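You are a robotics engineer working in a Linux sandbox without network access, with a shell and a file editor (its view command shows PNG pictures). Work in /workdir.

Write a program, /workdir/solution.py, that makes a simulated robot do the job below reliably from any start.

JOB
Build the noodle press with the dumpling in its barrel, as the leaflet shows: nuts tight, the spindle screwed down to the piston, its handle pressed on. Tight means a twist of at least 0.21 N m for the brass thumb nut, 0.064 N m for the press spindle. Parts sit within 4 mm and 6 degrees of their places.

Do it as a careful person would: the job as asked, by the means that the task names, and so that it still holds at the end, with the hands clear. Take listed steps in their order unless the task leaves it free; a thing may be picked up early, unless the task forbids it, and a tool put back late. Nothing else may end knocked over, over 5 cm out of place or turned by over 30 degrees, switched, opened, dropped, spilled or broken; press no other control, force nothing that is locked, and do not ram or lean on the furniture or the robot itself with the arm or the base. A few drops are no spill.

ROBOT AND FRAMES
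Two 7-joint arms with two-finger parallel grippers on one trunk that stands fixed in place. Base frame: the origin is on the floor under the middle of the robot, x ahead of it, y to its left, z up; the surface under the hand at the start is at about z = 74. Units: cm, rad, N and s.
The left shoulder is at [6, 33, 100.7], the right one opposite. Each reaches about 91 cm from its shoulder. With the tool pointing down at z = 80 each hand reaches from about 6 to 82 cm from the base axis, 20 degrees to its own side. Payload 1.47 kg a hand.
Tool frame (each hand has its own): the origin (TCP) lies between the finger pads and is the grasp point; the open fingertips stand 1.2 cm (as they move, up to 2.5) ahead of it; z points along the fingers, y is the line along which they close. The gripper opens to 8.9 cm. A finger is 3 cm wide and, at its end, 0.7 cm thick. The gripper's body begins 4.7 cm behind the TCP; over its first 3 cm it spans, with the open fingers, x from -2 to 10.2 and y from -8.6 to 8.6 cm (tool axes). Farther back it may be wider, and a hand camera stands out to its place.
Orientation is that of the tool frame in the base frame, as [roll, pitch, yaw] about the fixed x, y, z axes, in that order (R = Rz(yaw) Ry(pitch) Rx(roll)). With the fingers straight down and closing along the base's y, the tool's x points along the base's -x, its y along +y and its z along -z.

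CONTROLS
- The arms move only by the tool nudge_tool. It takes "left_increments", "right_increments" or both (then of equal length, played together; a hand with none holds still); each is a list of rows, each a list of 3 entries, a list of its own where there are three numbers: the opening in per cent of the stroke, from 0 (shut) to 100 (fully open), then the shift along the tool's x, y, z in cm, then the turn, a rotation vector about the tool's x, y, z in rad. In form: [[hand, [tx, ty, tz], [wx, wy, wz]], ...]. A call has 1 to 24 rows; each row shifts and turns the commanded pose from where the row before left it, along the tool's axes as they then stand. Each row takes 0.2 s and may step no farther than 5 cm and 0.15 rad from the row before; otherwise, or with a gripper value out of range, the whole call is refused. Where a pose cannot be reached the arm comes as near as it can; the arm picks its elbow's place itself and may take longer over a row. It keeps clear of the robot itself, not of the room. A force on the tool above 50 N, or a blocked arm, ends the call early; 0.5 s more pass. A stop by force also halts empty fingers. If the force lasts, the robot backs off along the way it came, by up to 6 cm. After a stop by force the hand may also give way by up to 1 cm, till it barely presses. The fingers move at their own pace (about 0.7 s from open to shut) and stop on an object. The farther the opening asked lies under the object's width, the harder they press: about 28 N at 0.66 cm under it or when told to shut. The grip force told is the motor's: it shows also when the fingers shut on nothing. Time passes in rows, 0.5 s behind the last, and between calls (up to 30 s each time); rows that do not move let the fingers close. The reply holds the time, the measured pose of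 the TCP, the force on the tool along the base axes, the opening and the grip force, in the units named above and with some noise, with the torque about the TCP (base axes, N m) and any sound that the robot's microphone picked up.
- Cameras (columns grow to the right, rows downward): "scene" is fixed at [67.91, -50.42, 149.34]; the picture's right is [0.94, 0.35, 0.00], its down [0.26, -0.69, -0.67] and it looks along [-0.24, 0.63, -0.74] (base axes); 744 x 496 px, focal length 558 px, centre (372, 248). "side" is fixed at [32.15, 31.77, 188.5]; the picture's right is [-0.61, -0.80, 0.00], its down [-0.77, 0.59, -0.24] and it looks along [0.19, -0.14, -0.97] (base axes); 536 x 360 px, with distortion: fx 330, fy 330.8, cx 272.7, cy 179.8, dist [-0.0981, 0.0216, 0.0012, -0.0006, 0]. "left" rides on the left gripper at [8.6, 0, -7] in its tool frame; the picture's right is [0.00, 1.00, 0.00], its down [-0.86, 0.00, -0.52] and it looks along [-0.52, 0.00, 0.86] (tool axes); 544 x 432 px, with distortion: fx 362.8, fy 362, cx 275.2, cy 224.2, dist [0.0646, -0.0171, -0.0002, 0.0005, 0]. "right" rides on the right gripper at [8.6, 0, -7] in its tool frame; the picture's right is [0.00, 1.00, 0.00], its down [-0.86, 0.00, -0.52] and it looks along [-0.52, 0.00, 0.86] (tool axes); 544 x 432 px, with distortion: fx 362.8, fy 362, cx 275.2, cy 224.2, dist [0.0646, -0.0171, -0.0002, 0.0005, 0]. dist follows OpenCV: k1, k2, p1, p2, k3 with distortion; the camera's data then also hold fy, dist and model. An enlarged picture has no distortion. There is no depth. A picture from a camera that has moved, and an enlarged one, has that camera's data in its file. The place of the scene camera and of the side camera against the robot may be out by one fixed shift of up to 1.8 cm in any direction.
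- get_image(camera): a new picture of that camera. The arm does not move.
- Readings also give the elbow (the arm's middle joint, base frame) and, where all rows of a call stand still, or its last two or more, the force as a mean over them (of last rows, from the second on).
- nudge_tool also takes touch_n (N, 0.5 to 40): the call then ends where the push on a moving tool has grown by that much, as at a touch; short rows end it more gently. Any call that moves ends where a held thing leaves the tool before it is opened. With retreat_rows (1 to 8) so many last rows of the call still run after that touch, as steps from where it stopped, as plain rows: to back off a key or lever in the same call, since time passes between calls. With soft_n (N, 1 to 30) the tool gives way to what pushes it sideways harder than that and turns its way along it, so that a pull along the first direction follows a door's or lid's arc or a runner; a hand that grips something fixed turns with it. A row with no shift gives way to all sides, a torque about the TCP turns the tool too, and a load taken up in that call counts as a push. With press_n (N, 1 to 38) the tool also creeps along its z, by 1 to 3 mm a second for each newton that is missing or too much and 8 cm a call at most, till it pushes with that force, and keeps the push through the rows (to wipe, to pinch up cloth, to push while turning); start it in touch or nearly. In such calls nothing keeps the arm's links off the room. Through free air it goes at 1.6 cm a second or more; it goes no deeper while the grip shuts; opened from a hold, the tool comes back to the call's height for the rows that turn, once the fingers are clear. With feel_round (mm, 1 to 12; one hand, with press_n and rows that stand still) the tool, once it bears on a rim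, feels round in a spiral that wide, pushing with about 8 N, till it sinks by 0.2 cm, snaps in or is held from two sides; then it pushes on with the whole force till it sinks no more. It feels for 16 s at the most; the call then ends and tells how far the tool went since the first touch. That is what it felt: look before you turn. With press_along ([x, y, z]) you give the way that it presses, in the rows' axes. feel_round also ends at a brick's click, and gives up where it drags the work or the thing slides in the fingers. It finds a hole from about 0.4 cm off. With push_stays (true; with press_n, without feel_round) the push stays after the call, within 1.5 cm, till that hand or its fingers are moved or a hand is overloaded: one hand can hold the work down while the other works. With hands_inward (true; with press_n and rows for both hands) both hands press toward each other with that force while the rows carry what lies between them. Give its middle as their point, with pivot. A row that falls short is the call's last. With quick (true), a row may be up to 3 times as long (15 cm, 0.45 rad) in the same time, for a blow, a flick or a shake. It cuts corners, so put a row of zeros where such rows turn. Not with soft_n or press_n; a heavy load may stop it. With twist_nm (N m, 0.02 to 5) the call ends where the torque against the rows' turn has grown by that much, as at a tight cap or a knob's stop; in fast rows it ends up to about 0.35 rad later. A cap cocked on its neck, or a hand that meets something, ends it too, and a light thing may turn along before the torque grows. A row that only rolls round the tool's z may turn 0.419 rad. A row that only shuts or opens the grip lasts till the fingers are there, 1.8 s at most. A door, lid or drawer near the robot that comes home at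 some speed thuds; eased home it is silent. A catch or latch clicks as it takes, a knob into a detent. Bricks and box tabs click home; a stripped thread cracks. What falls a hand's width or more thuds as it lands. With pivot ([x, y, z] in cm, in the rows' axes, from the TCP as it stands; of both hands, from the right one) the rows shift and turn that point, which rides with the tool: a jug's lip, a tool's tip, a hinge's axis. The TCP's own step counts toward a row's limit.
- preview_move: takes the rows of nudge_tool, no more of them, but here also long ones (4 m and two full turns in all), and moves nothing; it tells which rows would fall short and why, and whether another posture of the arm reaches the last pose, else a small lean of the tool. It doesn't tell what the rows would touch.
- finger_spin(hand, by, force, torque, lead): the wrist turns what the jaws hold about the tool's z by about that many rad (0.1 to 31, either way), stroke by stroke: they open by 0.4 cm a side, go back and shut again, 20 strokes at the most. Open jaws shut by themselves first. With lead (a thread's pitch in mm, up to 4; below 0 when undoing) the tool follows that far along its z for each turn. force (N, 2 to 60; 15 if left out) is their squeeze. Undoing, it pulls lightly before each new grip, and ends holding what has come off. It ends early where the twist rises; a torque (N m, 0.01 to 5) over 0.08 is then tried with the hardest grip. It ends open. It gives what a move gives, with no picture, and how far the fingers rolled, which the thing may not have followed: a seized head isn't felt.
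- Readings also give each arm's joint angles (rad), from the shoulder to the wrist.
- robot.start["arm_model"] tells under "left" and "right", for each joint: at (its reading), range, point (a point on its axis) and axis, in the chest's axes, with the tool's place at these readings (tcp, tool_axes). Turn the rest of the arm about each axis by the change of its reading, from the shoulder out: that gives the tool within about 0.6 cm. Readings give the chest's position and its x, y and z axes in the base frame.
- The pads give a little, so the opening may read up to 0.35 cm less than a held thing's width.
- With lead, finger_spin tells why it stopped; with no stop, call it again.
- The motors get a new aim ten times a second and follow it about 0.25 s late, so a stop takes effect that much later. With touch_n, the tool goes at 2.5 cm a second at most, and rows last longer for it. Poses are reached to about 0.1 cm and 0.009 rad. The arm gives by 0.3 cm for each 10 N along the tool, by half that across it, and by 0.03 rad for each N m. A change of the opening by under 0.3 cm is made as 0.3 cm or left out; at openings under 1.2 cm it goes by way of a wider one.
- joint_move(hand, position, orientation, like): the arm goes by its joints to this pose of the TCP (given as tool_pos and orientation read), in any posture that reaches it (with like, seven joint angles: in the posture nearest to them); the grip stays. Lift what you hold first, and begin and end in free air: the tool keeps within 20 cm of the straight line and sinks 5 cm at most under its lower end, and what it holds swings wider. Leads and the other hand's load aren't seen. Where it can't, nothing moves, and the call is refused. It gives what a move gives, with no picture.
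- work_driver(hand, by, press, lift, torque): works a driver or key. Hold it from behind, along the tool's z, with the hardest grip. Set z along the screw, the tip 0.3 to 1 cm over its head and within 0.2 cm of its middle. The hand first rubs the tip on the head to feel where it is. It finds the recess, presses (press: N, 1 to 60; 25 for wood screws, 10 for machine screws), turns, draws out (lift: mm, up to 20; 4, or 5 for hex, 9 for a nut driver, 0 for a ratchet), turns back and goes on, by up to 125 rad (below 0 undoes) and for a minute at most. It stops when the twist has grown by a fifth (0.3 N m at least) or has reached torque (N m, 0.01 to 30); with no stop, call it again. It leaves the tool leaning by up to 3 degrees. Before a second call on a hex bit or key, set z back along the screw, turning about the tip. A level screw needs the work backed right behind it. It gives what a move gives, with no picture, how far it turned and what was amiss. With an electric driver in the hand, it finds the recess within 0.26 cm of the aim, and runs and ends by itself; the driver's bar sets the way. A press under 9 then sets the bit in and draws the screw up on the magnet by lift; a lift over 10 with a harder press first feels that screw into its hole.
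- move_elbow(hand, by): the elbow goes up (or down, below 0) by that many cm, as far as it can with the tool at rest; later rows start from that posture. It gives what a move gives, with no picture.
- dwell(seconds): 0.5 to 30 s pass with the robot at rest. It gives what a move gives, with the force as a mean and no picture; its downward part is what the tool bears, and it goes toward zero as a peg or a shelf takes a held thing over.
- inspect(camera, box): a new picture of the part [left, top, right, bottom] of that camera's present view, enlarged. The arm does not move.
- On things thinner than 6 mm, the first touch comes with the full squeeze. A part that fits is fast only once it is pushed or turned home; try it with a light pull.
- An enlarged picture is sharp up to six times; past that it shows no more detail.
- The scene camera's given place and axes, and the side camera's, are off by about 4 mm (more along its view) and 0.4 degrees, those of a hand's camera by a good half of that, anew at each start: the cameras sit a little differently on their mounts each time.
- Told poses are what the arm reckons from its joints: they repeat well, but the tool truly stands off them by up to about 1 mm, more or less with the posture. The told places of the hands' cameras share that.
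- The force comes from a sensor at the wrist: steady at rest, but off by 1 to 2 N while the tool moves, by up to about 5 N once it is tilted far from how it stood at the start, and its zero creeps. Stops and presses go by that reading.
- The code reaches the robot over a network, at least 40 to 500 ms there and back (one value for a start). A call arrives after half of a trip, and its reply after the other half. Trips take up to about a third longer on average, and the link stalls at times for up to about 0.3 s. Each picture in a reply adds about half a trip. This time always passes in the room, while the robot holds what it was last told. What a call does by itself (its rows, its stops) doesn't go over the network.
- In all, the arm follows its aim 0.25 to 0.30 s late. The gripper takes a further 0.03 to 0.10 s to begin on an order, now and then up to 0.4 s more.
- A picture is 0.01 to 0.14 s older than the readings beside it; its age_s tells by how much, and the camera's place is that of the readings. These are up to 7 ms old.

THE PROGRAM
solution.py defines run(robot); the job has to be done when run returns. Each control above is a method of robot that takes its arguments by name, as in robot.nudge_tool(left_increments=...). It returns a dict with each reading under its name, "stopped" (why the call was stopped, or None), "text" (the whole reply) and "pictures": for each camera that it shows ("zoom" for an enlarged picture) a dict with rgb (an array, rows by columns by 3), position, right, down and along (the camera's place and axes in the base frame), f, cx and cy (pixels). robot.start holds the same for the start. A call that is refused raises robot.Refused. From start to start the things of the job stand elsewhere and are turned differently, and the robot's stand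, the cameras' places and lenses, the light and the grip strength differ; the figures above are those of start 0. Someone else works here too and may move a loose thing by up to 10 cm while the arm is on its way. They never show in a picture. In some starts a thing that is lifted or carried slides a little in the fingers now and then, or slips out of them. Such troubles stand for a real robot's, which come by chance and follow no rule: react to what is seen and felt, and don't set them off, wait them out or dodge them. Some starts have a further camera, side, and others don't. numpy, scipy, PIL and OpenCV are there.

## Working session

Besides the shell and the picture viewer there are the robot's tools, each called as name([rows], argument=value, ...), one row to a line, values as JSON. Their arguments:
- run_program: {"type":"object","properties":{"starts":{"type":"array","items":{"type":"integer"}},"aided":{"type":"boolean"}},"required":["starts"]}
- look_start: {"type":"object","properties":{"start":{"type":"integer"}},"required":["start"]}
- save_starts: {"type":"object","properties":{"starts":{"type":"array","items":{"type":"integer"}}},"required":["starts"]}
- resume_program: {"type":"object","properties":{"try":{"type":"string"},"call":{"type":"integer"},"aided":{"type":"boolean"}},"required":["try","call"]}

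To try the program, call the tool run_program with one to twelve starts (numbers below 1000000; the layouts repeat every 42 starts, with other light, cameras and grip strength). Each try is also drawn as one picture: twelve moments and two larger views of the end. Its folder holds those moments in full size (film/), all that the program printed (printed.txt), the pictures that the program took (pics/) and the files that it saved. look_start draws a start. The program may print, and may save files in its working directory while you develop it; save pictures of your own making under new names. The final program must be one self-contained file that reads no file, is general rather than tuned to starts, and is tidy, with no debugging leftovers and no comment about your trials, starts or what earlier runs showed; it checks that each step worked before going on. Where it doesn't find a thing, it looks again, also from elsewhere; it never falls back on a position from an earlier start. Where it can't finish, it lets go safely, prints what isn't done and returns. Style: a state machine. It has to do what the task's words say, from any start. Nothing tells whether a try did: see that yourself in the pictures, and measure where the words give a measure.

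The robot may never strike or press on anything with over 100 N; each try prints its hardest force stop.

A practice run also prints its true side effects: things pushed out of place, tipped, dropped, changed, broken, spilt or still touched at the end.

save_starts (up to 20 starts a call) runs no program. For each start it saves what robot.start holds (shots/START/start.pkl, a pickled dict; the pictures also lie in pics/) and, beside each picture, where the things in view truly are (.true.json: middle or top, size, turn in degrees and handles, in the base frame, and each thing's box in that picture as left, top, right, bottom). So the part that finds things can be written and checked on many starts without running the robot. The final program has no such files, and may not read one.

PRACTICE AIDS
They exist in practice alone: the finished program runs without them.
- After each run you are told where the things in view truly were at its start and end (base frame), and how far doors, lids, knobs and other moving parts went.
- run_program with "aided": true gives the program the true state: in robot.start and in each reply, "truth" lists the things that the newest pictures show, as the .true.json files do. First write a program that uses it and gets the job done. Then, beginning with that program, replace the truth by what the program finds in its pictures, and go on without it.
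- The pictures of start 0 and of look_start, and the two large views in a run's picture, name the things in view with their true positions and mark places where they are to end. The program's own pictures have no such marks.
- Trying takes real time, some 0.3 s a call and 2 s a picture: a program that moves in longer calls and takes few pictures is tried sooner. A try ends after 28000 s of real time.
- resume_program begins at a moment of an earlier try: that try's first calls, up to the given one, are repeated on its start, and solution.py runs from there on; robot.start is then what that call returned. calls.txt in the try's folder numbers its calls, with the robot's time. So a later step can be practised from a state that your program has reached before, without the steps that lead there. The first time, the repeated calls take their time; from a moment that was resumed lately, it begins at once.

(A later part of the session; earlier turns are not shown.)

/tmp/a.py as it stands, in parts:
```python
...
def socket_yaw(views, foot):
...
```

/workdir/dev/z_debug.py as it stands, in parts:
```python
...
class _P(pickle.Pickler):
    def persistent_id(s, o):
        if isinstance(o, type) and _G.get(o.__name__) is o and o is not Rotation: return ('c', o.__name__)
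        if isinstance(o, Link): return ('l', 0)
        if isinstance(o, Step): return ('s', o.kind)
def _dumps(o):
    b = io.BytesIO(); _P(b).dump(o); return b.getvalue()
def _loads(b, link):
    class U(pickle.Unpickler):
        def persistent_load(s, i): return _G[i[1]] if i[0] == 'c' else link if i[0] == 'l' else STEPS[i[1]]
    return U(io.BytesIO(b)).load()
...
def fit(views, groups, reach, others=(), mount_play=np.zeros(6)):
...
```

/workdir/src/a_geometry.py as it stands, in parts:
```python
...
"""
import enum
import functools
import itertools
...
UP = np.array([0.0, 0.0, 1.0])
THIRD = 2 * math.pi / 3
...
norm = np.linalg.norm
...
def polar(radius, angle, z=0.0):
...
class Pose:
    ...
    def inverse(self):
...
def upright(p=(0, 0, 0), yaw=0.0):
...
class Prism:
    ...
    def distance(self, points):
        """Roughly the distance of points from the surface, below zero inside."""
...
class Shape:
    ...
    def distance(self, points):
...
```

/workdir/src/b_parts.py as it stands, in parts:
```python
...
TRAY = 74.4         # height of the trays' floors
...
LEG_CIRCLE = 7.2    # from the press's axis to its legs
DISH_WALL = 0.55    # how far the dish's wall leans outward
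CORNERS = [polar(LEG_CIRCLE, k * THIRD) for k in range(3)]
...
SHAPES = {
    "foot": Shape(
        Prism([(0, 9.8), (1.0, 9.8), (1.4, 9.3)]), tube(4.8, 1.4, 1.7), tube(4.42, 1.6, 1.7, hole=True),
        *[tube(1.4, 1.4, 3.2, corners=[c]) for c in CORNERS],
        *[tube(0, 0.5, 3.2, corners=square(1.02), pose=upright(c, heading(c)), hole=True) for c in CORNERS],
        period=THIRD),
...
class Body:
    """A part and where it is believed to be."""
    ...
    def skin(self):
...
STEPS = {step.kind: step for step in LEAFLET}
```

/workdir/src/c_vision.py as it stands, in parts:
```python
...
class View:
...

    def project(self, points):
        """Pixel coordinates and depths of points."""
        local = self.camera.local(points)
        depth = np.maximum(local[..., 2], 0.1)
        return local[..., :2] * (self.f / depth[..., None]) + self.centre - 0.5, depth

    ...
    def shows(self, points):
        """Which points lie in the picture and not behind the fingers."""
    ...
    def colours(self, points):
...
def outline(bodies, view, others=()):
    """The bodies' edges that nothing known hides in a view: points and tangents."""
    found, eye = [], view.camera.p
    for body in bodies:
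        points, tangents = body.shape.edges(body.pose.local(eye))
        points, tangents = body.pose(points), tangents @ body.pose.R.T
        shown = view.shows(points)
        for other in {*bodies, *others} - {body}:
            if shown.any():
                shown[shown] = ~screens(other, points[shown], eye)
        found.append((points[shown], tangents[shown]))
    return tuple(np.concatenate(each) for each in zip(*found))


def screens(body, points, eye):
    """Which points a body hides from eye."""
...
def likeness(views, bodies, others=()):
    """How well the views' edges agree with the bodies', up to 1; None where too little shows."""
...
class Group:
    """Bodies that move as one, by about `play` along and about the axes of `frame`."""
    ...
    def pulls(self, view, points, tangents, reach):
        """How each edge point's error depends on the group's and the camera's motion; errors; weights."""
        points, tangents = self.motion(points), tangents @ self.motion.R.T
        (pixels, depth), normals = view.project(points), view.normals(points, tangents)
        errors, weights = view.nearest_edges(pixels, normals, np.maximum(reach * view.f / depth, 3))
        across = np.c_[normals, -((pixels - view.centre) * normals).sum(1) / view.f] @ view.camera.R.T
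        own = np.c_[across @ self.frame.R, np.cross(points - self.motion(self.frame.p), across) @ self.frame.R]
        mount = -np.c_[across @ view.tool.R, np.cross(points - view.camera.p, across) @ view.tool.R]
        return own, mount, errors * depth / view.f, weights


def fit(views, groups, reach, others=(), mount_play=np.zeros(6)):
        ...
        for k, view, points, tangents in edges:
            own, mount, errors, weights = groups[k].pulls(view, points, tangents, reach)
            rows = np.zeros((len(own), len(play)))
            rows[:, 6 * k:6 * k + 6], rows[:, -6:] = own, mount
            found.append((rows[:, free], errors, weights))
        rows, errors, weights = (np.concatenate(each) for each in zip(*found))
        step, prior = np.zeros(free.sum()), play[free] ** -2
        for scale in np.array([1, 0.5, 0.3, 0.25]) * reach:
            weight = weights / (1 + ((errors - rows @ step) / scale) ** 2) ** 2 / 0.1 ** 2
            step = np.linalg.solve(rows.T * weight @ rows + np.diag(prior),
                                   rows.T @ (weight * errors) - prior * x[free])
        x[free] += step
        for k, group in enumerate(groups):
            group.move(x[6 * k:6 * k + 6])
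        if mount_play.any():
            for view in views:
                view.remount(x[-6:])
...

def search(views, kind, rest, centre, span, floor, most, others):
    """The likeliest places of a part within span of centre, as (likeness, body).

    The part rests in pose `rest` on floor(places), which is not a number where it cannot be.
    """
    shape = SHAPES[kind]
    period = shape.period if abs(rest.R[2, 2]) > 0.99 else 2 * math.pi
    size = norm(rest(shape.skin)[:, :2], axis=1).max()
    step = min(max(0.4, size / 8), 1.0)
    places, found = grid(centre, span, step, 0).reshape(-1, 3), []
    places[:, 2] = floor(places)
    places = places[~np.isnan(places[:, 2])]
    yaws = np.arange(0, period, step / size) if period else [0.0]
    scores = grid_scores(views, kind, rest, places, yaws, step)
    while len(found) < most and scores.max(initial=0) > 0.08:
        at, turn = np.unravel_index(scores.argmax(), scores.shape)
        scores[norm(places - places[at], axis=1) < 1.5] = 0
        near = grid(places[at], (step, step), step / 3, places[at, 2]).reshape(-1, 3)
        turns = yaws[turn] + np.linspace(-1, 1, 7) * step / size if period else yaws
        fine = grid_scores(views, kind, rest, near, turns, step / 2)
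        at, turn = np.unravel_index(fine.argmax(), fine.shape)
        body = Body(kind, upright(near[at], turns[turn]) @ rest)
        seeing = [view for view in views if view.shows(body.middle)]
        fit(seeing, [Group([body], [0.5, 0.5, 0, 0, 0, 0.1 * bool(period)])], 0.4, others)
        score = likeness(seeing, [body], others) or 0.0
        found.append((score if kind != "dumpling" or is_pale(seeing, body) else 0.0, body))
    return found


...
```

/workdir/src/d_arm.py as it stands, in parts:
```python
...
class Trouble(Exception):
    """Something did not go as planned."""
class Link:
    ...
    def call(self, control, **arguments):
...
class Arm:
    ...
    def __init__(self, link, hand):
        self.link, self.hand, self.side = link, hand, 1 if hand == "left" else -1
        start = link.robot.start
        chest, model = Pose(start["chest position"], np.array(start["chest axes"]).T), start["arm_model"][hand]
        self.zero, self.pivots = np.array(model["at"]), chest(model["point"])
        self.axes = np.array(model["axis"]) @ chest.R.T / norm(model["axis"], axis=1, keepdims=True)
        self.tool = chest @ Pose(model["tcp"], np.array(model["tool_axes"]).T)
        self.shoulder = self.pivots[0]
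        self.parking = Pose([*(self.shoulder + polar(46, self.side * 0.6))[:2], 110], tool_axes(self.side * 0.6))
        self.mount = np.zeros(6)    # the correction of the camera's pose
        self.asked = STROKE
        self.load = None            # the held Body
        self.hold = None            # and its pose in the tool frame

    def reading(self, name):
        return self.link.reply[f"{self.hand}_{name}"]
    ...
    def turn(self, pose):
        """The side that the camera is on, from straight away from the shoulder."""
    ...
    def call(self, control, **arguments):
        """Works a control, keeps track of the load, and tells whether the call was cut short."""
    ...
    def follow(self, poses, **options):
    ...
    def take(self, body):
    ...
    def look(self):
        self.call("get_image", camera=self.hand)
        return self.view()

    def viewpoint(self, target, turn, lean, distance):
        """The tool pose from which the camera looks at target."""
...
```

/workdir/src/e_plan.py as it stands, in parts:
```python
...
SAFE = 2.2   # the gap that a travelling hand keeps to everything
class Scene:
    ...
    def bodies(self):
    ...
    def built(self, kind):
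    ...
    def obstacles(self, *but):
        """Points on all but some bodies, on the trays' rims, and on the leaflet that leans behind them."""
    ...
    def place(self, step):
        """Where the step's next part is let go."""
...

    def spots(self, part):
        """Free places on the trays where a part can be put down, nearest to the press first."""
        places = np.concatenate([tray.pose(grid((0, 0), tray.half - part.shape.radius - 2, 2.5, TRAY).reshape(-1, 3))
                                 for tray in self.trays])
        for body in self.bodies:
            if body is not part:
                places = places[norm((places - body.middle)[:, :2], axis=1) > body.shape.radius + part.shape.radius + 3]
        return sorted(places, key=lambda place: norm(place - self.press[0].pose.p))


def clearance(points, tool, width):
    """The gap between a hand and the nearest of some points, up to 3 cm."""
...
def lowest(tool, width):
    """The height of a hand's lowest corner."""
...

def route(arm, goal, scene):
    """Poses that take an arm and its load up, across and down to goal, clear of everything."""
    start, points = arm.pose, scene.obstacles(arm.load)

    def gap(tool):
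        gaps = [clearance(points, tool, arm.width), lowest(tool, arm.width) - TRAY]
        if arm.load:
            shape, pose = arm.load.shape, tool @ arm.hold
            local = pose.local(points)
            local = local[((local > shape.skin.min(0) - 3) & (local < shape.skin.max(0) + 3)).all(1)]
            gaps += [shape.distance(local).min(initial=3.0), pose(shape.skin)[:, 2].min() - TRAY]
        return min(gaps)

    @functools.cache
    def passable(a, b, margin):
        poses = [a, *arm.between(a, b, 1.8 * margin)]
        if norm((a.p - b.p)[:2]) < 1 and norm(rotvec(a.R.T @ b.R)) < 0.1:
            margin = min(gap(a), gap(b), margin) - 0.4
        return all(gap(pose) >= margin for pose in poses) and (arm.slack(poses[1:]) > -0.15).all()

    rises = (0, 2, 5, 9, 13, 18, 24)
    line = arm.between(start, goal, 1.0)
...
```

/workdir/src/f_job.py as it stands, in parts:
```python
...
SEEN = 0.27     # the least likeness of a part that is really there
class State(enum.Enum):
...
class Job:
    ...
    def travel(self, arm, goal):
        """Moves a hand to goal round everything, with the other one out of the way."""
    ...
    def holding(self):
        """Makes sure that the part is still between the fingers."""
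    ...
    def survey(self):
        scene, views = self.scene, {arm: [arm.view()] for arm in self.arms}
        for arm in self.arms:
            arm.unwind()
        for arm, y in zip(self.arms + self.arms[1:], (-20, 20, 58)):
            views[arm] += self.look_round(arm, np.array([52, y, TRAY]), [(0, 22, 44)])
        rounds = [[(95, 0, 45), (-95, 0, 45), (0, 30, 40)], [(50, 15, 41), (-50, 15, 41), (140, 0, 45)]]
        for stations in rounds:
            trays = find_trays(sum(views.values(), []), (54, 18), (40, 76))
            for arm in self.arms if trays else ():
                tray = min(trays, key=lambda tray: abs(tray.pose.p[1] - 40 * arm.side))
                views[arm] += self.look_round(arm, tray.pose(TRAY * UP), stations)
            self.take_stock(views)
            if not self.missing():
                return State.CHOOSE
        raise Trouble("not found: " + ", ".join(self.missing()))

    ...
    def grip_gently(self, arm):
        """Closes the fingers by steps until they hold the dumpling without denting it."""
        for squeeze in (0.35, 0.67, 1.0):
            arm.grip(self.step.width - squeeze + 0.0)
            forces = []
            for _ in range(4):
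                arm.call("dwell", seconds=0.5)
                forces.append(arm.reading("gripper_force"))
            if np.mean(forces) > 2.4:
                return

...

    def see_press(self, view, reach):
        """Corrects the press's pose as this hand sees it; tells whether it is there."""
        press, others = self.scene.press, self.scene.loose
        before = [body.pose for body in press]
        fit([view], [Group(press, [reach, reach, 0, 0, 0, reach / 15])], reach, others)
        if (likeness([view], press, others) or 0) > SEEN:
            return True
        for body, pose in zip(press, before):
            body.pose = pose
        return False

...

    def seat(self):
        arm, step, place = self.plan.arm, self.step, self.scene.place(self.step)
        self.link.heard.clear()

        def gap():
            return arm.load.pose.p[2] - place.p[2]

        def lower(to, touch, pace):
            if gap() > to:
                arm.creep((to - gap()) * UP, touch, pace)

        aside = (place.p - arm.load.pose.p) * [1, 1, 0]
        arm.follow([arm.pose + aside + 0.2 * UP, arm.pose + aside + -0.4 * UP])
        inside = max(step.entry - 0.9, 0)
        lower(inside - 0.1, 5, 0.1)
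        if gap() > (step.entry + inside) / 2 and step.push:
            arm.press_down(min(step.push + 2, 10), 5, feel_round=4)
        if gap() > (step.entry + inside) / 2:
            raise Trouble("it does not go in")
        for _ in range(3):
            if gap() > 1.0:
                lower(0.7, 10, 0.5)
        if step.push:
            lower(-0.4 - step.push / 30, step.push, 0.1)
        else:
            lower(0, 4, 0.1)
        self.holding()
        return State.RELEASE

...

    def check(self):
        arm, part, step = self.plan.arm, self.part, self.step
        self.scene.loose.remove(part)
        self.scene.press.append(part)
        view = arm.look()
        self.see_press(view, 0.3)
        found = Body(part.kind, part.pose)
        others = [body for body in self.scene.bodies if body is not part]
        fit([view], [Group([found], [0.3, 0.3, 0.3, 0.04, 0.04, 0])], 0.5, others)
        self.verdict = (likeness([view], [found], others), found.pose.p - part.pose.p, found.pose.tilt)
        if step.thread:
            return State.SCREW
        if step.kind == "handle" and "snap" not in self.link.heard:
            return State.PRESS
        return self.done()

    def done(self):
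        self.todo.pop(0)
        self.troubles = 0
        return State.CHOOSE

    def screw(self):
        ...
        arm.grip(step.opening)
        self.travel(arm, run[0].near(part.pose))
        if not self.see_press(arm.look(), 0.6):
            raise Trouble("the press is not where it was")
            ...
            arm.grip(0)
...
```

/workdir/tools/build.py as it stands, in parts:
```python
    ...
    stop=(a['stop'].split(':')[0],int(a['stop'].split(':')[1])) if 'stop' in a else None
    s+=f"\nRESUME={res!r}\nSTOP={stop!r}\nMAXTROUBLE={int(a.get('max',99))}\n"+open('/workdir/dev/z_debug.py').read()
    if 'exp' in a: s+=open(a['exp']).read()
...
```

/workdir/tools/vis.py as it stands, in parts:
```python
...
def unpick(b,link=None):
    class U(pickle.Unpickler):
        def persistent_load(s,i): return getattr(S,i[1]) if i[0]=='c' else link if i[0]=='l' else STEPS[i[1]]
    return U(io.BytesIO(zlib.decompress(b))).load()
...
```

```bash
cd /workdir; python3 - <<'E'
def sub(f,a,b,n=1):
    s=open(f).read(); assert s.count(a)>=1,(f,a); assert n!=1 or s.count(a)==1,(f,a,s.count(a)); open(f,'w').write(s.replace(a,b))
sub('src/a_geometry.py','import enum\n','import copy\nimport enum\n')
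sub('src/b_parts.py','DISH_WALL = 0.55    # how far the dish\'s wall leans outward','DISH_WALL = 0.64    # how far from its axis the fingers lie on the dish\'s wall')
V='src/c_vision.py'
sub(V,'''    def project(self, points):''','''    def at(self, tool):
        """The same camera with the hand elsewhere, to tell what it would show."""
        view = copy.copy(self)
        view.tool, view.camera = tool, tool @ self.tool.inverse() @ self.camera
        return view

    def project(self, points):''')
sub(V,'''        shown = view.shows(points)
        for other in {*bodies, *others} - {body}:
            if shown.any():
                shown[shown] = ~screens(other, points[shown], eye)
        found.append((points[shown], tangents[shown]))
    return tuple(np.concatenate(each) for each in zip(*found))
''','''        shown = visible(points, view, {*bodies, *others} - {body})
        found.append((points[shown], tangents[shown]))
    return tuple(np.concatenate(each) for each in zip(*found))


def visible(points, view, bodies):
    """Which points a view shows past some bodies."""
    shown = view.shows(points)
    for body in bodies:
        if shown.any():
            shown[shown] = ~screens(body, points[shown], view.camera.p)
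    return shown
''')
sub(V,'return own, mount, errors * depth / view.f, weights','return own, mount, errors * depth / view.f, weights / (0.02 + 0.003 * depth) ** 2')
sub(V,'/ scale) ** 2) ** 2 / 0.1 ** 2','/ scale) ** 2) ** 2')
sub(V,'''def search(views,''','''def socket_yaw(views, foot):
    """The yaw at which the foot's sockets lie on dark spots."""
    yaws = np.arange(-THIRD / 2, THIRD / 2, 0.01)
    probes = np.array([polar(radius, k * math.pi / 3, 3.2) for radius in (0.25, 1.05) for k in range(6)])
    spots = foot.pose.p + [[polar(LEG_CIRCLE, yaw + k * THIRD) + probes for k in range(3)] for yaw in yaws]
    scores = np.zeros(len(yaws))
    for view in views:
        tone = np.log(view.colours(spots).sum(-1) + 15)
        contrast = np.median(tone[..., 6:], -1) - tone[..., :6].mean(-1)
        scores += (np.clip(contrast, -0.3, 1) * view.shows(spots).all(-1)).sum(1)
    return yaws[scores.argmax()]


def search(views,''')
sub(V,'''        seeing = [view for view in views if view.shows(body.middle)]
''','''        seeing = [view for view in views if view.shows(body.middle)]
        if kind == "foot":
            fit(seeing, [Group([body], [0.5, 0.5, 0, 0, 0, 0])], 0.5, others)
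            body.pose = upright(body.pose.p, socket_yaw(views, body))
''')
P='src/e_plan.py'
sub(P,'''def route(arm, goal, scene):
    """Poses that take an arm and its load up, across and down to goal, clear of everything."""
    start, points = arm.pose, scene.obstacles(arm.load)

    def gap(tool):
        gaps = [clearance(points, tool, arm.width), lowest(tool, arm.width) - TRAY]
        if arm.load:
            shape, pose = arm.load.shape, tool @ arm.hold
            local = pose.local(points)
            local = local[((local > shape.skin.min(0) - 3) & (local < shape.skin.max(0) + 3)).all(1)]
            gaps += [shape.distance(local).min(initial=3.0), pose(shape.skin)[:, 2].min() - TRAY]
        return min(gaps)

''','''def room(arm, points, tool):
    """The gap round a hand and its load at a tool pose, up to 3 cm."""
    gaps = [clearance(points, tool, arm.width), lowest(tool, arm.width) - TRAY]
    if arm.load:
        shape, pose = arm.load.shape, tool @ arm.hold
        local = pose.local(points)
        local = local[((local > shape.skin.min(0) - 3) & (local < shape.skin.max(0) + 3)).all(1)]
        gaps += [shape.distance(local).min(initial=3.0), pose(shape.skin)[:, 2].min() - TRAY]
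    return min(gaps)


def lookout(arm, tools, aims, scene):
    """The tool pose from which a hand sees the most of some points, the earlier ones preferred."""
    points, others = scene.obstacles(arm.load), [body for body in scene.press if body is not arm.load]
    best = (-math.inf, None)
    for k, (tool, slack) in enumerate(zip(tools, arm.slack(tools))):
        if slack > 0 and room(arm, points, tool) > SAFE:
            load = [Body(arm.load.kind, tool @ arm.hold)] if arm.load else []
            worth = visible(aims, arm.last_view.at(tool), others + load).mean() - 0.2 * k / len(tools)
            best = max(best, (worth, tool), key=lambda each: each[0])
    return best[1]


def route(arm, goal, scene):
    """Poses that take an arm and its load up, across and down to goal, clear of everything."""
    start, gap = arm.pose, functools.partial(room, arm, scene.obstacles(arm.load))

''')
sub(P,'''    def spots(self, part):''','''    def aims(self, step):
        """The points of the guides that the step's next part meets first."""
        points = np.concatenate([guide.skin for guide in self.guides(step)])
        gaps = SHAPES[step.kind].distance((self.place(step) + step.entry * UP).local(points))
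        return points[gaps < gaps.min() + 0.5] + 0.1 * UP

    def spots(self, part):''')
A='src/d_arm.py'
sub(A,'''        self.hold = None            # and its pose in the tool frame
''','''        self.hold = None            # and its pose in the tool frame
        self.last_view = self.view()
''')
sub(A,'''        self.call("get_image", camera=self.hand)
        return self.view()
''','''        self.call("get_image", camera=self.hand)
        self.last_view = self.view()
        return self.last_view
''')
J='src/f_job.py'
sub(J,'{arm: [arm.view()] for arm','{arm: [arm.last_view] for arm')
s=open(J).read()
a=s.index('    def see_press(self'); b=s.index('    def seat(self')
s=s[:a]+'''    def see_press(self, views, reach, turn):
        """Corrects the press's pose as this hand sees it; tells whether it is there."""
        press, others = self.scene.press, self.scene.loose
        before = [body.pose for body in press]
        fit(views, [Group(press, [reach, reach, 0, 0, 0, turn])], reach, others)
        if (likeness(views, press, others) or 0) > SEEN:
            return True
        for body, pose in zip(press, before):
            body.pose = pose
        return False

    def see_load(self, view):
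        """Corrects the held part's pose in the fingers."""
        arm, roll = self.plan.arm, 0.03 if self.step.kind == "dish" else 0.003
        for reach in (0.6, 0.25):
            fit([view], [Group([arm.load], [0.2, 0.05, 0.1, roll, 0.02, 0.003], arm.pose)], reach, self.scene.press)
        arm.take(arm.load)

    def see_guides(self, view):
        """Corrects the poses of the bodies that the part has to find."""
        guides = self.scene.guides(self.step)
        if guides[0].kind != "foot":
            frame = upright(self.scene.press[0].pose.p)
            fit([view], [Group(guides, [0.05, 0.05, 0, 0, 0, 0.002], frame)], 0.25, self.scene.bodies)

    def hover(self, height):
        """The tool pose that holds the part that far above where it meets its guide."""
        return self.plan.tool(self.scene.place(self.step)) + (self.step.entry + height) * UP

    def align(self):
        arm, scene, hover = self.plan.arm, self.scene, self.hover(3.5)
        shifts = sorted(itertools.product((0, -3), (0, 3, -3, 6, -6), (0, 3)), key=norm)
        tools = [hover + (hover.R @ [x, y, 0] * [1, 1, 0] + z * UP) for x, y, z in shifts]
        for goal, reach in ((lookout(arm, tools, scene.aims(self.step), scene) or hover, 0.7), (None, 0.25)):
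            self.travel(arm, goal or self.hover(0.9))
            self.holding()
            view = arm.look()
            self.see_load(view)
            if goal or visible(scene.aims(self.step), view, scene.bodies).mean() > 0.2:
                if not self.see_press([view], reach, 0.002):
                    raise Trouble("the press is not where it was")
                self.see_guides(view)
        return State.SEAT

'''+s[b:]
s=s.replace('''        aside = (place.p - arm.load.pose.p) * [1, 1, 0]
        arm.follow([arm.pose + aside + 0.2 * UP, arm.pose + aside + -0.4 * UP])
''','''        arm.follow([self.hover(1.1), self.hover(0.5)])
''')
a=s.index('    def check(self'); b=s.index('    def done(self')
s=s[:a]+'''    def inspect_press(self, arm, aims):
        """A view of the press from where the hand sees the most of some points."""
        stations = itertools.product((24, 32), (0, 15, -15), (0, 40, -40, 80, -80, 120, -120))
        tools = [arm.viewpoint(aims.mean(0), turn, lean, distance) for distance, lean, turn in stations]
        tools.sort(key=lambda tool: norm(tool.p - arm.pose.p) + 10 * abs(arm.turn(tool) - arm.turn(arm.pose)))
        if tool := lookout(arm, tools, aims, self.scene):
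            self.travel(arm, tool)
        return arm.look()

    def check(self):
        arm, part, step, scene = self.plan.arm, self.part, self.step, self.scene
        scene.loose.remove(part)
        scene.press.append(part)
        crown = part.skin[part.shape.skin[:, 2] > part.shape.height - 0.1] + 0.1 * UP
        views = [arm.look(), self.inspect_press(arm, np.r_[crown, *[[leg.top + UP] * 4 for leg in scene.built("leg")]])]
        self.see_press(views, 0.3, 0.01)
        found = Body(part.kind, part.pose)
        others = [body for body in scene.bodies if body is not part]
        fit(views, [Group([found], [0.3, 0.3, 0.3, 0.04, 0.04, 0])], 0.5, others)
        self.verdict = ([likeness([view], [found], others) for view in views], found.pose.p - part.pose.p, found.pose.tilt)
        if step.thread:
            return State.SCREW
        if step.kind == "handle" and "snap" not in self.link.heard:
            return State.PRESS
        return self.done()

'''+s[b:]
s=s.replace('self.see_press(arm.look(), 0.6)','self.see_press([arm.look()], 0.6, 0.002)').replace(' - squeeze + 0.0',' - squeeze')
open(J,'w').write(s)
D='dev/z_debug.py'
sub(D,"        if isinstance(o, Link): return ('l', 0)\n","        if isinstance(o, Link): return ('l', 0)\n        if isinstance(o, np.ndarray) and o.size > 200000: return ('n', 0)\n")
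sub(D,"link if i[0] == 'l' else STEPS[i[1]]","link if i[0] == 'l' else None if i[0] == 'n' else STEPS[i[1]]")
sub('tools/vis.py',"link if i[0]=='l' else STEPS[i[1]]","link if i[0]=='l' else None if i[0]=='n' else STEPS[i[1]]")
E
cat tools/dry.py tools/plan42.py | head -150
```

```text
"""dry run of solution.py with a kinematic fake robot and no vision"""
import sys,os; sys.path.insert(0,'/workdir/tools')
import plan42,pickle,numpy as np
from scipy.spatial.transform import Rotation
os.makedirs('/tmp/dry',exist_ok=True); os.chdir('/tmp/dry')
G={'__name__':'solution'}; exec(compile(open('/workdir/solution.py').read(),'solution.py','exec'),G)
Pose,rot=G['Pose'],G['rot']
class Fake:
    class Refused(Exception): pass
    def __init__(s,n):
        s.start=pickle.load(open(f'/workdir/shots/{n}/start.pkl','rb')); s.r={k:v for k,v in s.start.items() if k not in('pictures','arm_model')}; s.turned=0
    def pose(s,h): return Pose(s.r[h+'_tool_pos'],Rotation.from_euler('xyz',s.r[h+'_orientation']).as_matrix())
    def set(s,h,P): s.r[h+'_tool_pos']=P.p.tolist(); s.r[h+'_orientation']=Rotation.from_matrix(P.R).as_euler('xyz').tolist()
    def nudge_tool(s,left_increments=None,right_increments=None,**k):
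        h='left' if left_increments else 'right'; rows=left_increments or right_increments; assert 1<=len(rows)<=24
        job=G['_D']['job']; s.r['stopped']=None; s.r['text']=''
        for o,t,w in rows:
            assert 0<=o<=100.0001 and np.linalg.norm(t)<=5 and (np.linalg.norm(w)<=0.15 or (not any(t) and not any(w[:2]) and abs(w[2])<0.419)),(o,t,w)
            P=s.pose(h)@Pose(t,rot(w)); s.r['clock']+=0.2
            if 'twist_nm' in k:
                s.turned+=np.linalg.norm(w)
                if s.turned>37: s.r['stopped']='twist'; break
            st=G['_D']['state'].name
            if st in('SEAT',) and job.arm.load and (P@job.arm.hold).p[2]<job.scene.place(job.step).p[2]-0.05: s.r['stopped']='touch'; s.r['text']='heard: snap'; s.turned=0; break
            s.set(h,P); w=o*0.0889
            tight=job.todo and w<job.step.width and st not in('SURVEY','PRESS')
            s.r[h+'_width']=job.step.width if tight else w; s.r[h+'_gripper_force']=5 if tight else 0
        s.r['clock']+=0.8; return dict(s.r)
    def joint_move(s,hand,position,orientation,like):
        s.r[hand+'_tool_pos']=position; s.r[hand+'_orientation']=orientation; s.r[hand+'_joint angles']=like; return dict(s.r)
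    def dwell(s,seconds): s.r['clock']+=seconds; return dict(s.r)
    def get_image(s,camera): return dict(text='',stopped=None,pictures={camera:s.start['pictures'][camera]})
for n in map(int,sys.argv[1:]):
    _,_,sc=plan42.setup(n); B=G['Body']; cp=lambda L:[B(b.kind,Pose(b.pose.p,b.pose.R)) for b in L]
    trays=[G['Tray'](t.pose(np.array([[-16.9,-19.5,0],[16.9,-19.5,0],[16.9,19.5,0],[-16.9,19.5,0]]))[:,:2]) for t in sc.trays]
    def stock(self,views): self.scene.loose,self.scene.press,self.scene.holders,self.scene.trays=cp(sc.loose),cp(sc.press),cp(sc.holders),trays
    G['Job'].take_stock=stock; G['find_trays']=lambda *a:trays; G['likeness']=lambda *a:0.8; G['_fit0']=lambda *a:np.zeros(6); G['_D']['n']=0
    print('start',n); G['run'](Fake(n))
import sys; sys.path.insert(0,'/workdir/tools')
from vis import *
class FakeRobot:
    class Refused(Exception): pass
    def __init__(s,n): s.start=pickle.load(open(f'/workdir/shots/{n}/start.pkl','rb'))
def setup(n):
    B=world(n); link=Link(FakeRobot(n)); link.reply=dict(link.reply); arms=[Arm(link,h) for h in('left','right')]
    sc=Scene(); sc.press=[b for b in B if b.kind=='foot']; sc.loose=[b for b in B if b.kind!='foot']
    f=sc.press[0].pose; f.R=rot(wrap(f.yaw,THIRD)*UP)
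    legs=sorted([b for b in B if b.kind=='leg'],key=lambda b:b.pose.p[1]); ty=wrap(heading(legs[2].pose.p-legs[0].pose.p)-math.pi/2)
    for dy in (-31.4,32.5):
        P=upright([*(f.p[:2]),0],ty)@Pose([-1.4,dy,0]); sc.trays.append(Tray(P(np.array([[-16.9,-19.5,0],[16.9,-19.5,0],[16.9,19.5,0],[-16.9,19.5,0]]))[:,:2]))
    sc.holders=[Body('holder',upright([*b.pose.p[:2],TRAY])) for b in B if b.kind in('leg','spindle','sleeve')]
    return link,arms,sc
def put(arm,pose,w=None):
    r=arm.link.reply; r[arm.hand+'_tool_pos']=pose.p; r[arm.hand+'_orientation']=Rotation.from_matrix(pose.R).as_euler('xyz')
    if w is not None: r[arm.hand+'_width']=w
    if arm.load: arm.load.pose=pose@arm.hold
def go(arm,goal,sc):
    t=time.time(); a=arm.pose; way=route(arm,goal,sc); put(arm,goal)
    return f"{sum(norm(p.p-q.p) for p,q in zip([a]+way,way)):.0f}cm/{time.time()-t:.1f}s"
if __name__=='__main__':
  for n in map(int,sys.argv[1:]):
    link,arms,sc=setup(n); print('== start',n,sc.press[0].pose.p,{k:sum(b.kind==k for b in sc.loose) for k in STEPS if sum(b.kind==k for b in sc.loose)!=STEPS[k].count})
    for a in arms: put(a,a.parking)
    for step in LEAFLET:
      for k in range(step.count):
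        try:
          part=min([b for b in sc.loose if b.kind==step.kind],key=lambda b:norm(b.pose.p-sc.press[0].pose.p))
          while 1:
            t=time.time(); pl=plan_for(arms,step,part,sc); t=time.time()-t; a=pl.arm; place=pl.spot or sc.place(step)
            o=arms[a is arms[0]]; r0=go(o,o.parking,sc)
            put(a,a.pose,step.opening); r1=go(a,pl.take.near(part.pose)+4*UP,sc); put(a,part.pose@pl.take.pose,step.width); a.take(part)
            pts=sc.obstacles(part); g1=clearance(pts,a.pose,step.opening); s1=a.slack([a.pose])[0]; f1=math.degrees(a.turn(a.pose)); lo=lowest(a.pose,step.width)-TRAY
            put(a,a.pose+3.5*UP); r2=go(a,pl.tool(place)+((0 if pl.spot else step.entry)+2.5)*UP,sc); put(a,pl.tool(place))
            print(f"{step.kind:9s}{a.hand:6s}lean {pl.take.lean:3d} turn {f1:5.0f} {math.degrees(a.turn(a.pose)):5.0f} gap {g1:.1f} {clearance(pts,a.pose,step.opening):.1f} slack {s1:.2f} {a.slack([a.pose])[0]:.2f} low {lo:.2f} plan {t:.1f}s {r0} {r1} {r2}", 'RELAY %s'%place.p.round() if pl.spot else '')
            a.load=None; put(a,pl.put.near(place),step.opening)
            if not pl.spot: break
          if step.thread:
            a,run=plan_strokes(arms,step,part.pose,sc.obstacles(part)); print('   strokes',a.hand,run[0].lean,len(run))
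            part.pose=part.pose+(step.thread.home-step.seat)*UP
        except Trouble as e:
          print('!!!',step.kind,e); 
          for a in arms: a.load=None; put(a,a.parking)
          part.pose=sc.place(step)
        if step.kind=='dumpling': part.pose=part.pose+-4.6*UP
        sc.loose.remove(part); sc.press.append(part)
```

```bash
cd /workdir; sed -i 's/itertools.product((24, 32), (0, 15, -15), (0, 40/itertools.product((24, 32), (0, 15, 30, -15), (0, 40/' src/f_job.py; python3 tools/build.py max=3 && (time python3 tools/dry.py 0 25 & (python3 /tmp/stock.py 026_start4 027_start14 027_start25 > /tmp/stock.out; cat /tmp/stock.out); wait)
```

```text
1615 lines
start 0
The noodle press is built.
clock 1050.4000000000487 calls 634 left to do 0
start 25
The noodle press is built.
clock 1283.8000000000848 calls 704 left to do 0
026_start4 time 14.7 missing [] [array([ 0.124, -0.061, -0.373, -0.   ,  0.001, -0.003]), array([-0.104, -0.188, -0.128,  0.002, -0.003, -0.003])]
dumpling:0.86/0.16 barrel:0.88/0.12 nut:0.83/0.18 piston:0.83/0.17 cup:0.85/0.14 dish:0.91/0.12 plate:0.93/0.17 nut:0.82/0.20 nut:0.82/0.20 yoke:0.80/0.18 sleeve:0.81/0.11 sleeve:0.79/0.12 sleeve:0.76/0.10 leg:0.55/0.07 leg:0.52/0.09 leg:0.48/0.08 handle:0.47/1.23 spindle:0.46/0.07 foot:0.76/0.10
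027_start14 time 13.8 missing [] [array([-0.215, -0.244,  0.363, -0.008,  0.   ,  0.001]), array([ 0.073,  0.157, -0.301,  0.003, -0.001, -0.004])]
dumpling:0.88/0.18 plate:0.93/0.10 barrel:0.87/0.10 nut:0.82/0.23 piston:0.82/0.18 dish:0.85/0.07 nut:0.72/0.25 yoke:0.81/0.13 nut:0.73/0.28 cup:0.84/0.12 sleeve:0.75/0.15 sleeve:0.73/0.24 sleeve:0.68/0.19 leg:0.48/0.22 leg:0.47/0.14 handle:0.44/1.31 spindle:0.45/0.14 leg:0.44/0.17 foot:0.73/0.14
027_start25 time 13.8 missing [] [array([-0.086,  0.146, -0.095,  0.003,  0.003, -0.003]), array([ 0.253, -0.312, -0.129,  0.001, -0.003, -0.009])]
dumpling:0.91/0.17 plate:0.92/0.37 dish:0.82/0.14 cup:0.84/0.22 barrel:0.87/0.14 yoke:0.81/0.46 piston:0.78/0.12 nut:0.77/0.16 nut:0.77/0.16 nut:0.76/0.19 sleeve:0.77/0.09 sleeve:0.77/0.02 sleeve:0.76/0.07 spindle:0.46/0.10 handle:0.47/1.11 leg:0.44/0.10 leg:0.39/0.12 leg:0.38/0.09 foot:0.49/0.23
real	0m21.845s
user	0m20.562s
sys	0m0.359s
```

run_program(starts=[0,7,13,25,3,31], aided=true)

```text
start 0: the program ran to its end; ended at 1130 s after 627 calls; force stops 0; side effects: none; picture: runs/030_start0/film.png
truly, at the start (base frame, cm): cast iron press foot middle [61.2, 25.0, 75.6], turned -90.0 degrees; catch dish middle [49.5, 48.2, 75.2], turned -94.0 degrees; three-cornered plate middle [52.4, 68.5, 74.8], turned -94.0 degrees; three-armed yoke middle [67.8, 67.3, 75.4], turned -94.0 degrees; press leg middle [72.2, 6.5, 84.4], turned -90.0 degrees; brass sleeve middle [62.7, 6.5, 79.1], turned -90.0 degrees; press leg middle [72.2, -1.0, 84.4], turned -90.0 degrees; brass sleeve middle [62.7, -1.0, 79.1], turned -90.0 degrees; press leg middle [72.2, -8.5, 84.4], turned -90.0 degrees; brass sleeve middle [62.7, -8.5, 79.1], turned -90.0 degrees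; holed die cup middle [60.4, 46.3, 75.6], turned -94.0 degrees; press barrel middle [62.7, -18.0, 77.5], turned -90.0 degrees; rice dumpling middle [48.7, -18.0, 76.1], turned -90.0 degrees; press piston middle [54.2, -8.5, 77.0], turned -90.0 degrees; brass thumb nut middle [47.2, 6.5, 75.1], turned -90.0 degrees; brass thumb nut middle [47.2, -1.0, 75.1], turned -90.0 degrees
truly, at the end (base frame, cm): cast iron press foot middle [61.2, 25.0, 75.6], turned -90.0 degrees; catch dish middle [61.3, 25.4, 76.4], turned -78.0 degrees; three-cornered plate middle [63.0, 25.0, 83.6], turned -90.0 degrees; three-armed yoke middle [63.0, 25.0, 94.5], turned -90.0 degrees; press leg middle [68.4, 25.0, 85.4], turned -92.0 degrees; brass sleeve middle [68.4, 25.0, 88.7], turned -44.0 degrees; press leg middle [57.6, 31.2, 85.4], turned -152.0 degrees; brass sleeve middle [57.6, 31.2, 88.7], turned -44.0 degrees; press leg middle [57.6, 18.8, 85.4], turned -32.0 degrees; brass sleeve middle [57.6, 18.8, 88.7], turned -29.0 degrees; holed die cup middle [61.2, 25.0, 84.4], turned 146.0 degrees; press barrel middle [61.2, 25.0, 86.7], turned -90.0 degrees; rice dumpling middle [61.2, 25.2, 85.3], turned -88.0 degrees; press piston middle [61.3, 25.0, 89.6], turned -60.0 degrees; brass thumb nut middle [68.4, 25.0, 95.0], turned -114.0 degrees; brass thumb nut middle [57.6, 31.2, 95.0], turned -175.0 degrees
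The noodle press is built.
clock 1129.6 calls 627 left to do 0

start 7: the program ran to its end; ended at 1113 s after 631 calls; force stops 0; side effects: none; picture: runs/030_start7/film.png
truly, at the start (base frame, cm): cast iron press foot middle [51.2, 20.0, 75.6], turned -90.0 degrees; catch dish middle [40.7, 40.0, 75.2], turned -90.0 degrees; three-cornered plate middle [42.0, 60.5, 74.8], turned -90.0 degrees; three-armed yoke middle [57.5, 60.5, 75.4], turned -90.0 degrees; press leg middle [62.2, 1.5, 84.4], turned -90.0 degrees; brass sleeve middle [52.7, 1.5, 79.1], turned -90.0 degrees; press leg middle [62.2, -6.0, 84.4], turned -90.0 degrees; brass sleeve middle [52.7, -6.0, 79.1], turned -90.0 degrees; press leg middle [62.2, -13.5, 84.4], turned -90.0 degrees; brass sleeve middle [52.7, -13.5, 79.1], turned -90.0 degrees; holed die cup middle [51.7, 39.0, 75.6], turned -90.0 degrees; press barrel middle [52.7, -23.0, 77.5], turned -90.0 degrees; rice dumpling middle [38.7, -23.0, 76.1], turned -90.0 degrees; press piston middle [44.2, -13.5, 77.0], turned -90.0 degrees; brass thumb nut middle [37.2, 1.5, 75.1], turned -90.0 degrees; brass thumb nut middle [37.2, -6.0, 75.1], turned -90.0 degrees
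truly, at the end (base frame, cm): cast iron press foot middle [51.0, 20.0, 75.6], turned -90.0 degrees; catch dish middle [50.9, 19.9, 76.2], turned -72.0 degrees; three-cornered plate middle [52.8, 20.0, 83.6], turned -90.0 degrees; three-armed yoke middle [52.8, 20.0, 94.5], turned -90.0 degrees; press leg middle [58.2, 20.0, 85.4], turned -2.0 degrees; brass sleeve middle [58.2, 19.9, 88.7], turned -58.0 degrees; press leg middle [47.4, 26.2, 85.4], turned -61.0 degrees; brass sleeve middle [47.5, 26.2, 88.7], turned -59.0 degrees; press leg middle [47.4, 13.8, 85.4], turned -31.0 degrees; brass sleeve middle [47.4, 13.8, 88.7], turned -75.0 degrees; holed die cup middle [51.0, 19.9, 84.4], turned 150.0 degrees; press barrel middle [51.0, 19.9, 86.7], turned 14.0 degrees; rice dumpling middle [50.9, 19.8, 85.3], turned -79.0 degrees; press piston middle [51.1, 19.8, 89.6], turned -45.0 degrees; brass thumb nut middle [58.2, 20.0, 95.0], turned -135.0 degrees; brass thumb nut middle [47.4, 26.2, 95.0], turned -167.0 degrees
The noodle press is built.
clock 1113.2 calls 631 left to do 0

start 13: the program ran to its end; ended at 279 s after 110 calls; force stops 0; side effects: press leg1 is still touched; picture: runs/030_start13/film.png
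truly, at the start (base frame, cm): cast iron press foot middle [55.5, 24.9, 75.6], turned -87.0 degrees; catch dish middle [44.7, 46.6, 75.2], turned -92.0 degrees; three-cornered plate middle [46.9, 67.0, 74.8], turned -92.0 degrees; three-armed yoke middle [62.4, 66.4, 75.4], turned -92.0 degrees; press leg middle [67.2, 6.5, 84.4], turned -90.0 degrees; brass sleeve middle [57.7, 6.5, 79.1], turned -90.0 degrees; press leg middle [67.2, -1.0, 84.4], turned -90.0 degrees; brass sleeve middle [57.7, -1.0, 79.1], turned -90.0 degrees; press leg middle [67.2, -8.5, 84.4], turned -90.0 degrees; brass sleeve middle [57.7, -8.5, 79.1], turned -90.0 degrees; holed die cup middle [55.7, 45.1, 75.6], turned -92.0 degrees; press barrel middle [57.7, -18.0, 77.5], turned -90.0 degrees; rice dumpling middle [43.7, -18.0, 76.1], turned -90.0 degrees; press piston middle [49.2, -8.5, 77.0], turned -90.0 degrees; brass thumb nut middle [42.2, 6.5, 75.1], turned -90.0 degrees; brass thumb nut middle [42.2, -1.0, 75.1], turned -90.0 degrees
truly, at the end (base frame, cm): cast iron press foot middle [55.7, 25.3, 75.6], turned -86.0 degrees; catch dish middle [55.8, 25.1, 76.2], turned -73.0 degrees; three-cornered plate middle [46.9, 67.0, 74.8], turned -92.0 degrees; three-armed yoke middle [62.4, 66.4, 75.4], turned -92.0 degrees; press leg middle [62.9, 25.8, 85.4], turned -86.0 degrees; brass sleeve middle [57.7, 6.5, 79.1], turned -90.0 degrees; press leg middle [52.0, 31.5, 87.2], turned -133.0 degrees; brass sleeve middle [57.7, -1.0, 79.1], turned -90.0 degrees; press leg middle [67.2, -8.5, 84.4], turned -90.0 degrees; brass sleeve middle [57.7, -8.5, 79.1], turned -90.0 degrees; holed die cup middle [55.7, 45.1, 75.6], turned -92.0 degrees; press barrel middle [57.7, -18.0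, 77.5], turned -90.0 degrees; rice dumpling middle [43.7, -18.0, 76.1], turned -90.0 degrees; press piston middle [49.2, -8.5, 77.0], turned -90.0 degrees; brass thumb nut middle [42.2, 6.5, 75.1], turned -90.0 degrees; brass thumb nut middle [42.2, -1.0, 75.1], turned -90.0 degrees
  (call 83, SEAT)
leg: it does not go in
  (call 92, SEAT)
leg: it does not go in
  (call 101, SEAT)
leg: it does not go in
  (call 110, SEAT)
clock 279.2 calls 110 left to do 16

start 25: the program ran to its end; ended at 1516 s after 803 calls; force stops 0; side effects: none; picture: runs/030_start25/film.png
truly, at the start (base frame, cm): cast iron press foot middle [66.2, 10.0, 75.6], turned -90.0 degrees; catch dish middle [56.3, 32.2, 75.2], turned -88.0 degrees; three-cornered plate middle [56.9, 52.7, 74.8], turned -88.0 degrees; three-armed yoke middle [72.4, 53.3, 75.4], turned -88.0 degrees; press leg middle [77.2, -8.5, 84.4], turned -90.0 degrees; brass sleeve middle [67.7, -8.5, 79.1], turned -90.0 degrees; press leg middle [77.2, -16.0, 84.4], turned -90.0 degrees; brass sleeve middle [67.7, -16.0, 79.1], turned -90.0 degrees; press leg middle [77.2, -23.5, 84.4], turned -90.0 degrees; brass sleeve middle [67.7, -23.5, 79.1], turned -90.0 degrees; holed die cup middle [67.3, 31.6, 75.6], turned -88.0 degrees; press barrel middle [67.7, -33.0, 77.5], turned -90.0 degrees; rice dumpling middle [53.7, -33.0, 76.1], turned -90.0 degrees; press piston middle [59.2, -23.5, 77.0], turned -90.0 degrees; brass thumb nut middle [52.2, -8.5, 75.1], turned -90.0 degrees; brass thumb nut middle [52.2, -16.0, 75.1], turned -90.0 degrees
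truly, at the end (base frame, cm): cast iron press foot middle [66.2, 10.1, 75.6], turned -90.0 degrees; catch dish middle [66.2, 10.3, 76.2], turned -72.0 degrees; three-cornered plate middle [65.3, 8.4, 83.6], turned 150.0 degrees; three-armed yoke middle [68.0, 10.1, 94.5], turned -90.0 degrees; press leg middle [73.4, 10.1, 85.4], turned -2.0 degrees; brass sleeve middle [73.4, 10.1, 88.7], turned -75.0 degrees; press leg middle [62.6, 16.3, 85.4], turned -62.0 degrees; brass sleeve middle [62.5, 16.3, 88.7], turned 18.0 degrees; press leg middle [62.5, 3.8, 85.4], turned -32.0 degrees; brass sleeve middle [62.6, 3.8, 88.7], turned -119.0 degrees; holed die cup middle [66.2, 9.9, 84.4], turned -88.0 degrees; press barrel middle [66.3, 9.9, 86.7], turned -60.0 degrees; rice dumpling middle [66.4, 9.7, 85.3], turned 55.0 degrees; press piston middle [66.4, 10.0, 89.6], turned 15.0 degrees; brass thumb nut middle [73.4, 10.1, 95.0], turned -129.0 degrees; brass thumb nut middle [62.6, 16.3, 95.0], turned -170.0 degrees
  (call 237, GRASP)
piston: it is not in the fingers
  search piston after RECOVER (call 239)
The noodle press is built.
clock 1516.3 calls 803 left to do 0

start 3: the program ran to its end; ended at 620 s after 301 calls; force stops 0; side effects: press dumpling broken; press dumpling is still touched; picture: runs/030_start3/film.png
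truly, at the start (base frame, cm): cast iron press foot middle [61.2, 25.0, 75.6], turned -90.0 degrees; catch dish middle [49.8, 46.4, 75.2], turned -92.0 degrees; three-cornered plate middle [51.7, 66.8, 74.8], turned -92.0 degrees; three-armed yoke middle [67.2, 66.3, 75.4], turned -92.0 degrees; press leg middle [72.3, 6.3, 84.4], turned -91.0 degrees; brass sleeve middle [62.8, 6.4, 79.1], turned -91.0 degrees; press leg middle [72.2, -1.2, 84.4], turned -91.0 degrees; brass sleeve middle [62.7, -1.1, 79.1], turned -91.0 degrees; press leg middle [72.1, -8.7, 84.4], turned -91.0 degrees; brass sleeve middle [62.6, -8.6, 79.1], turned -91.0 degrees; holed die cup middle [60.8, 45.0, 75.6], turned -92.0 degrees; press barrel middle [62.5, -18.1, 77.5], turned -91.0 degrees; rice dumpling middle [48.5, -18.0, 76.1], turned -91.0 degrees; press piston middle [54.1, -8.5, 77.0], turned -91.0 degrees; brass thumb nut middle [47.3, 6.5, 75.1], turned -91.0 degrees; brass thumb nut middle [47.2, -1.0, 75.1], turned -91.0 degrees
truly, at the end (base frame, cm): cast iron press foot middle [61.2, 25.0, 75.6], turned -90.0 degrees; catch dish middle [61.3, 25.1, 76.2], turned -76.0 degrees; three-cornered plate middle [63.0, 24.8, 83.1], turned -88.0 degrees; three-armed yoke middle [67.2, 66.3, 75.4], turned -92.0 degrees; press leg middle [68.4, 24.7, 85.5], turned -90.0 degrees; brass sleeve middle [62.8, 6.4, 79.1], turned -91.0 degrees; press leg middle [57.5, 30.8, 85.5], turned -150.0 degrees; brass sleeve middle [62.7, -1.1, 79.1], turned -91.0 degrees; press leg middle [63.3, 30.8, 77.6], turned -24.0 degrees; brass sleeve middle [62.6, -8.6, 79.1], turned -91.0 degrees; holed die cup middle [61.2, 24.5, 83.5], turned 150.0 degrees; press barrel middle [62.0, 25.5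, 88.3], turned -10.0 degrees; rice dumpling middle [48.4, -18.8, 76.1], turned -94.0 degrees; press piston middle [54.1, -8.5, 77.0], turned -91.0 degrees; brass thumb nut middle [47.3, 6.5, 75.1], turned -91.0 degrees; brass thumb nut middle [47.2, -1.0, 75.1], turned -91.0 degrees
  (call 204, GRASP)
dumpling: it is not in the fingers
  search dumpling after RECOVER (call 206)
  (call 235, GRASP)
dumpling: it is not in the fingers
  search dumpling after RECOVER (call 237)
  (call 268, GRASP)
dumpling: it is not in the fingers
  search dumpling after RECOVER (call 270)
  (call 301, GRASP)
clock 619.9 calls 301 left to do 11

start 31: the program ran to its end; ended at 125 s after 36 calls; force stops 0; side effects: none; picture: runs/030_start31/film.png
truly, at the start (base frame, cm): cast iron press foot middle [51.1, 10.0, 75.6], turned -87.0 degrees; catch dish middle [41.0, 30.4, 75.2], turned -87.0 degrees; three-cornered plate middle [41.4, 51.0, 74.8], turned -87.0 degrees; three-armed yoke middle [56.8, 51.7, 75.4], turned -87.0 degrees; press leg middle [62.2, -8.5, 84.4], turned -90.0 degrees; brass sleeve middle [52.7, -8.5, 79.1], turned -90.0 degrees; press leg middle [62.2, -16.0, 84.4], turned -90.0 degrees; brass sleeve middle [52.7, -16.0, 79.1], turned -90.0 degrees; press leg middle [62.2, -23.5, 84.4], turned -90.0 degrees; brass sleeve middle [52.7, -23.5, 79.1], turned -90.0 degrees; holed die cup middle [52.0, 29.9, 75.6], turned -87.0 degrees; press barrel middle [52.7, -33.0, 77.5], turned -90.0 degrees; rice dumpling middle [38.7, -33.0, 76.1], turned -90.0 degrees; press piston middle [44.2, -23.5, 77.0], turned -90.0 degrees; brass thumb nut middle [37.2, -8.5, 75.1], turned -90.0 degrees; brass thumb nut middle [37.2, -16.0,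 75.1], turned -90.0 degrees
truly, at the end (base frame, cm): cast iron press foot middle [51.1, 10.0, 75.6], turned -87.0 degrees; catch dish middle [41.0, 30.4, 75.2], turned -87.0 degrees; three-cornered plate middle [41.4, 51.0, 74.8], turned -87.0 degrees; three-armed yoke middle [56.8, 51.7, 75.4], turned -87.0 degrees; press leg middle [62.2, -8.5, 84.4], turned -90.0 degrees; brass sleeve middle [52.7, -8.5, 79.1], turned -90.0 degrees; press leg middle [62.2, -16.0, 84.4], turned -90.0 degrees; brass sleeve middle [52.7, -16.0, 79.1], turned -90.0 degrees; press leg middle [62.2, -23.5, 84.4], turned -90.0 degrees; brass sleeve middle [52.7, -23.5, 79.1], turned -90.0 degrees; holed die cup middle [52.0, 29.9, 75.6], turned -87.0 degrees; press barrel middle [52.7, -33.0, 77.5], turned -90.0 degrees; rice dumpling middle [38.7, -33.0, 76.1], turned -90.0 degrees; press piston middle [44.2, -23.5, 77.0], turned -90.0 degrees; brass thumb nut middle [37.2, -8.5, 75.1], turned -90.0 degrees; brass thumb nut middle [37.2, -16.0, 75.1], turned -90.0 degrees
  (call 34, SURVEY)
dish: not found: foot, dish, plate, cup, yoke, handle
Not done: dish, leg, leg, leg, plate, cup, barrel, dumpling, piston, sleeve, sleeve, sleeve, yoke, nut, nut, nut, spindle, handle
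clock 125.0 calls 36 left to do 18
```

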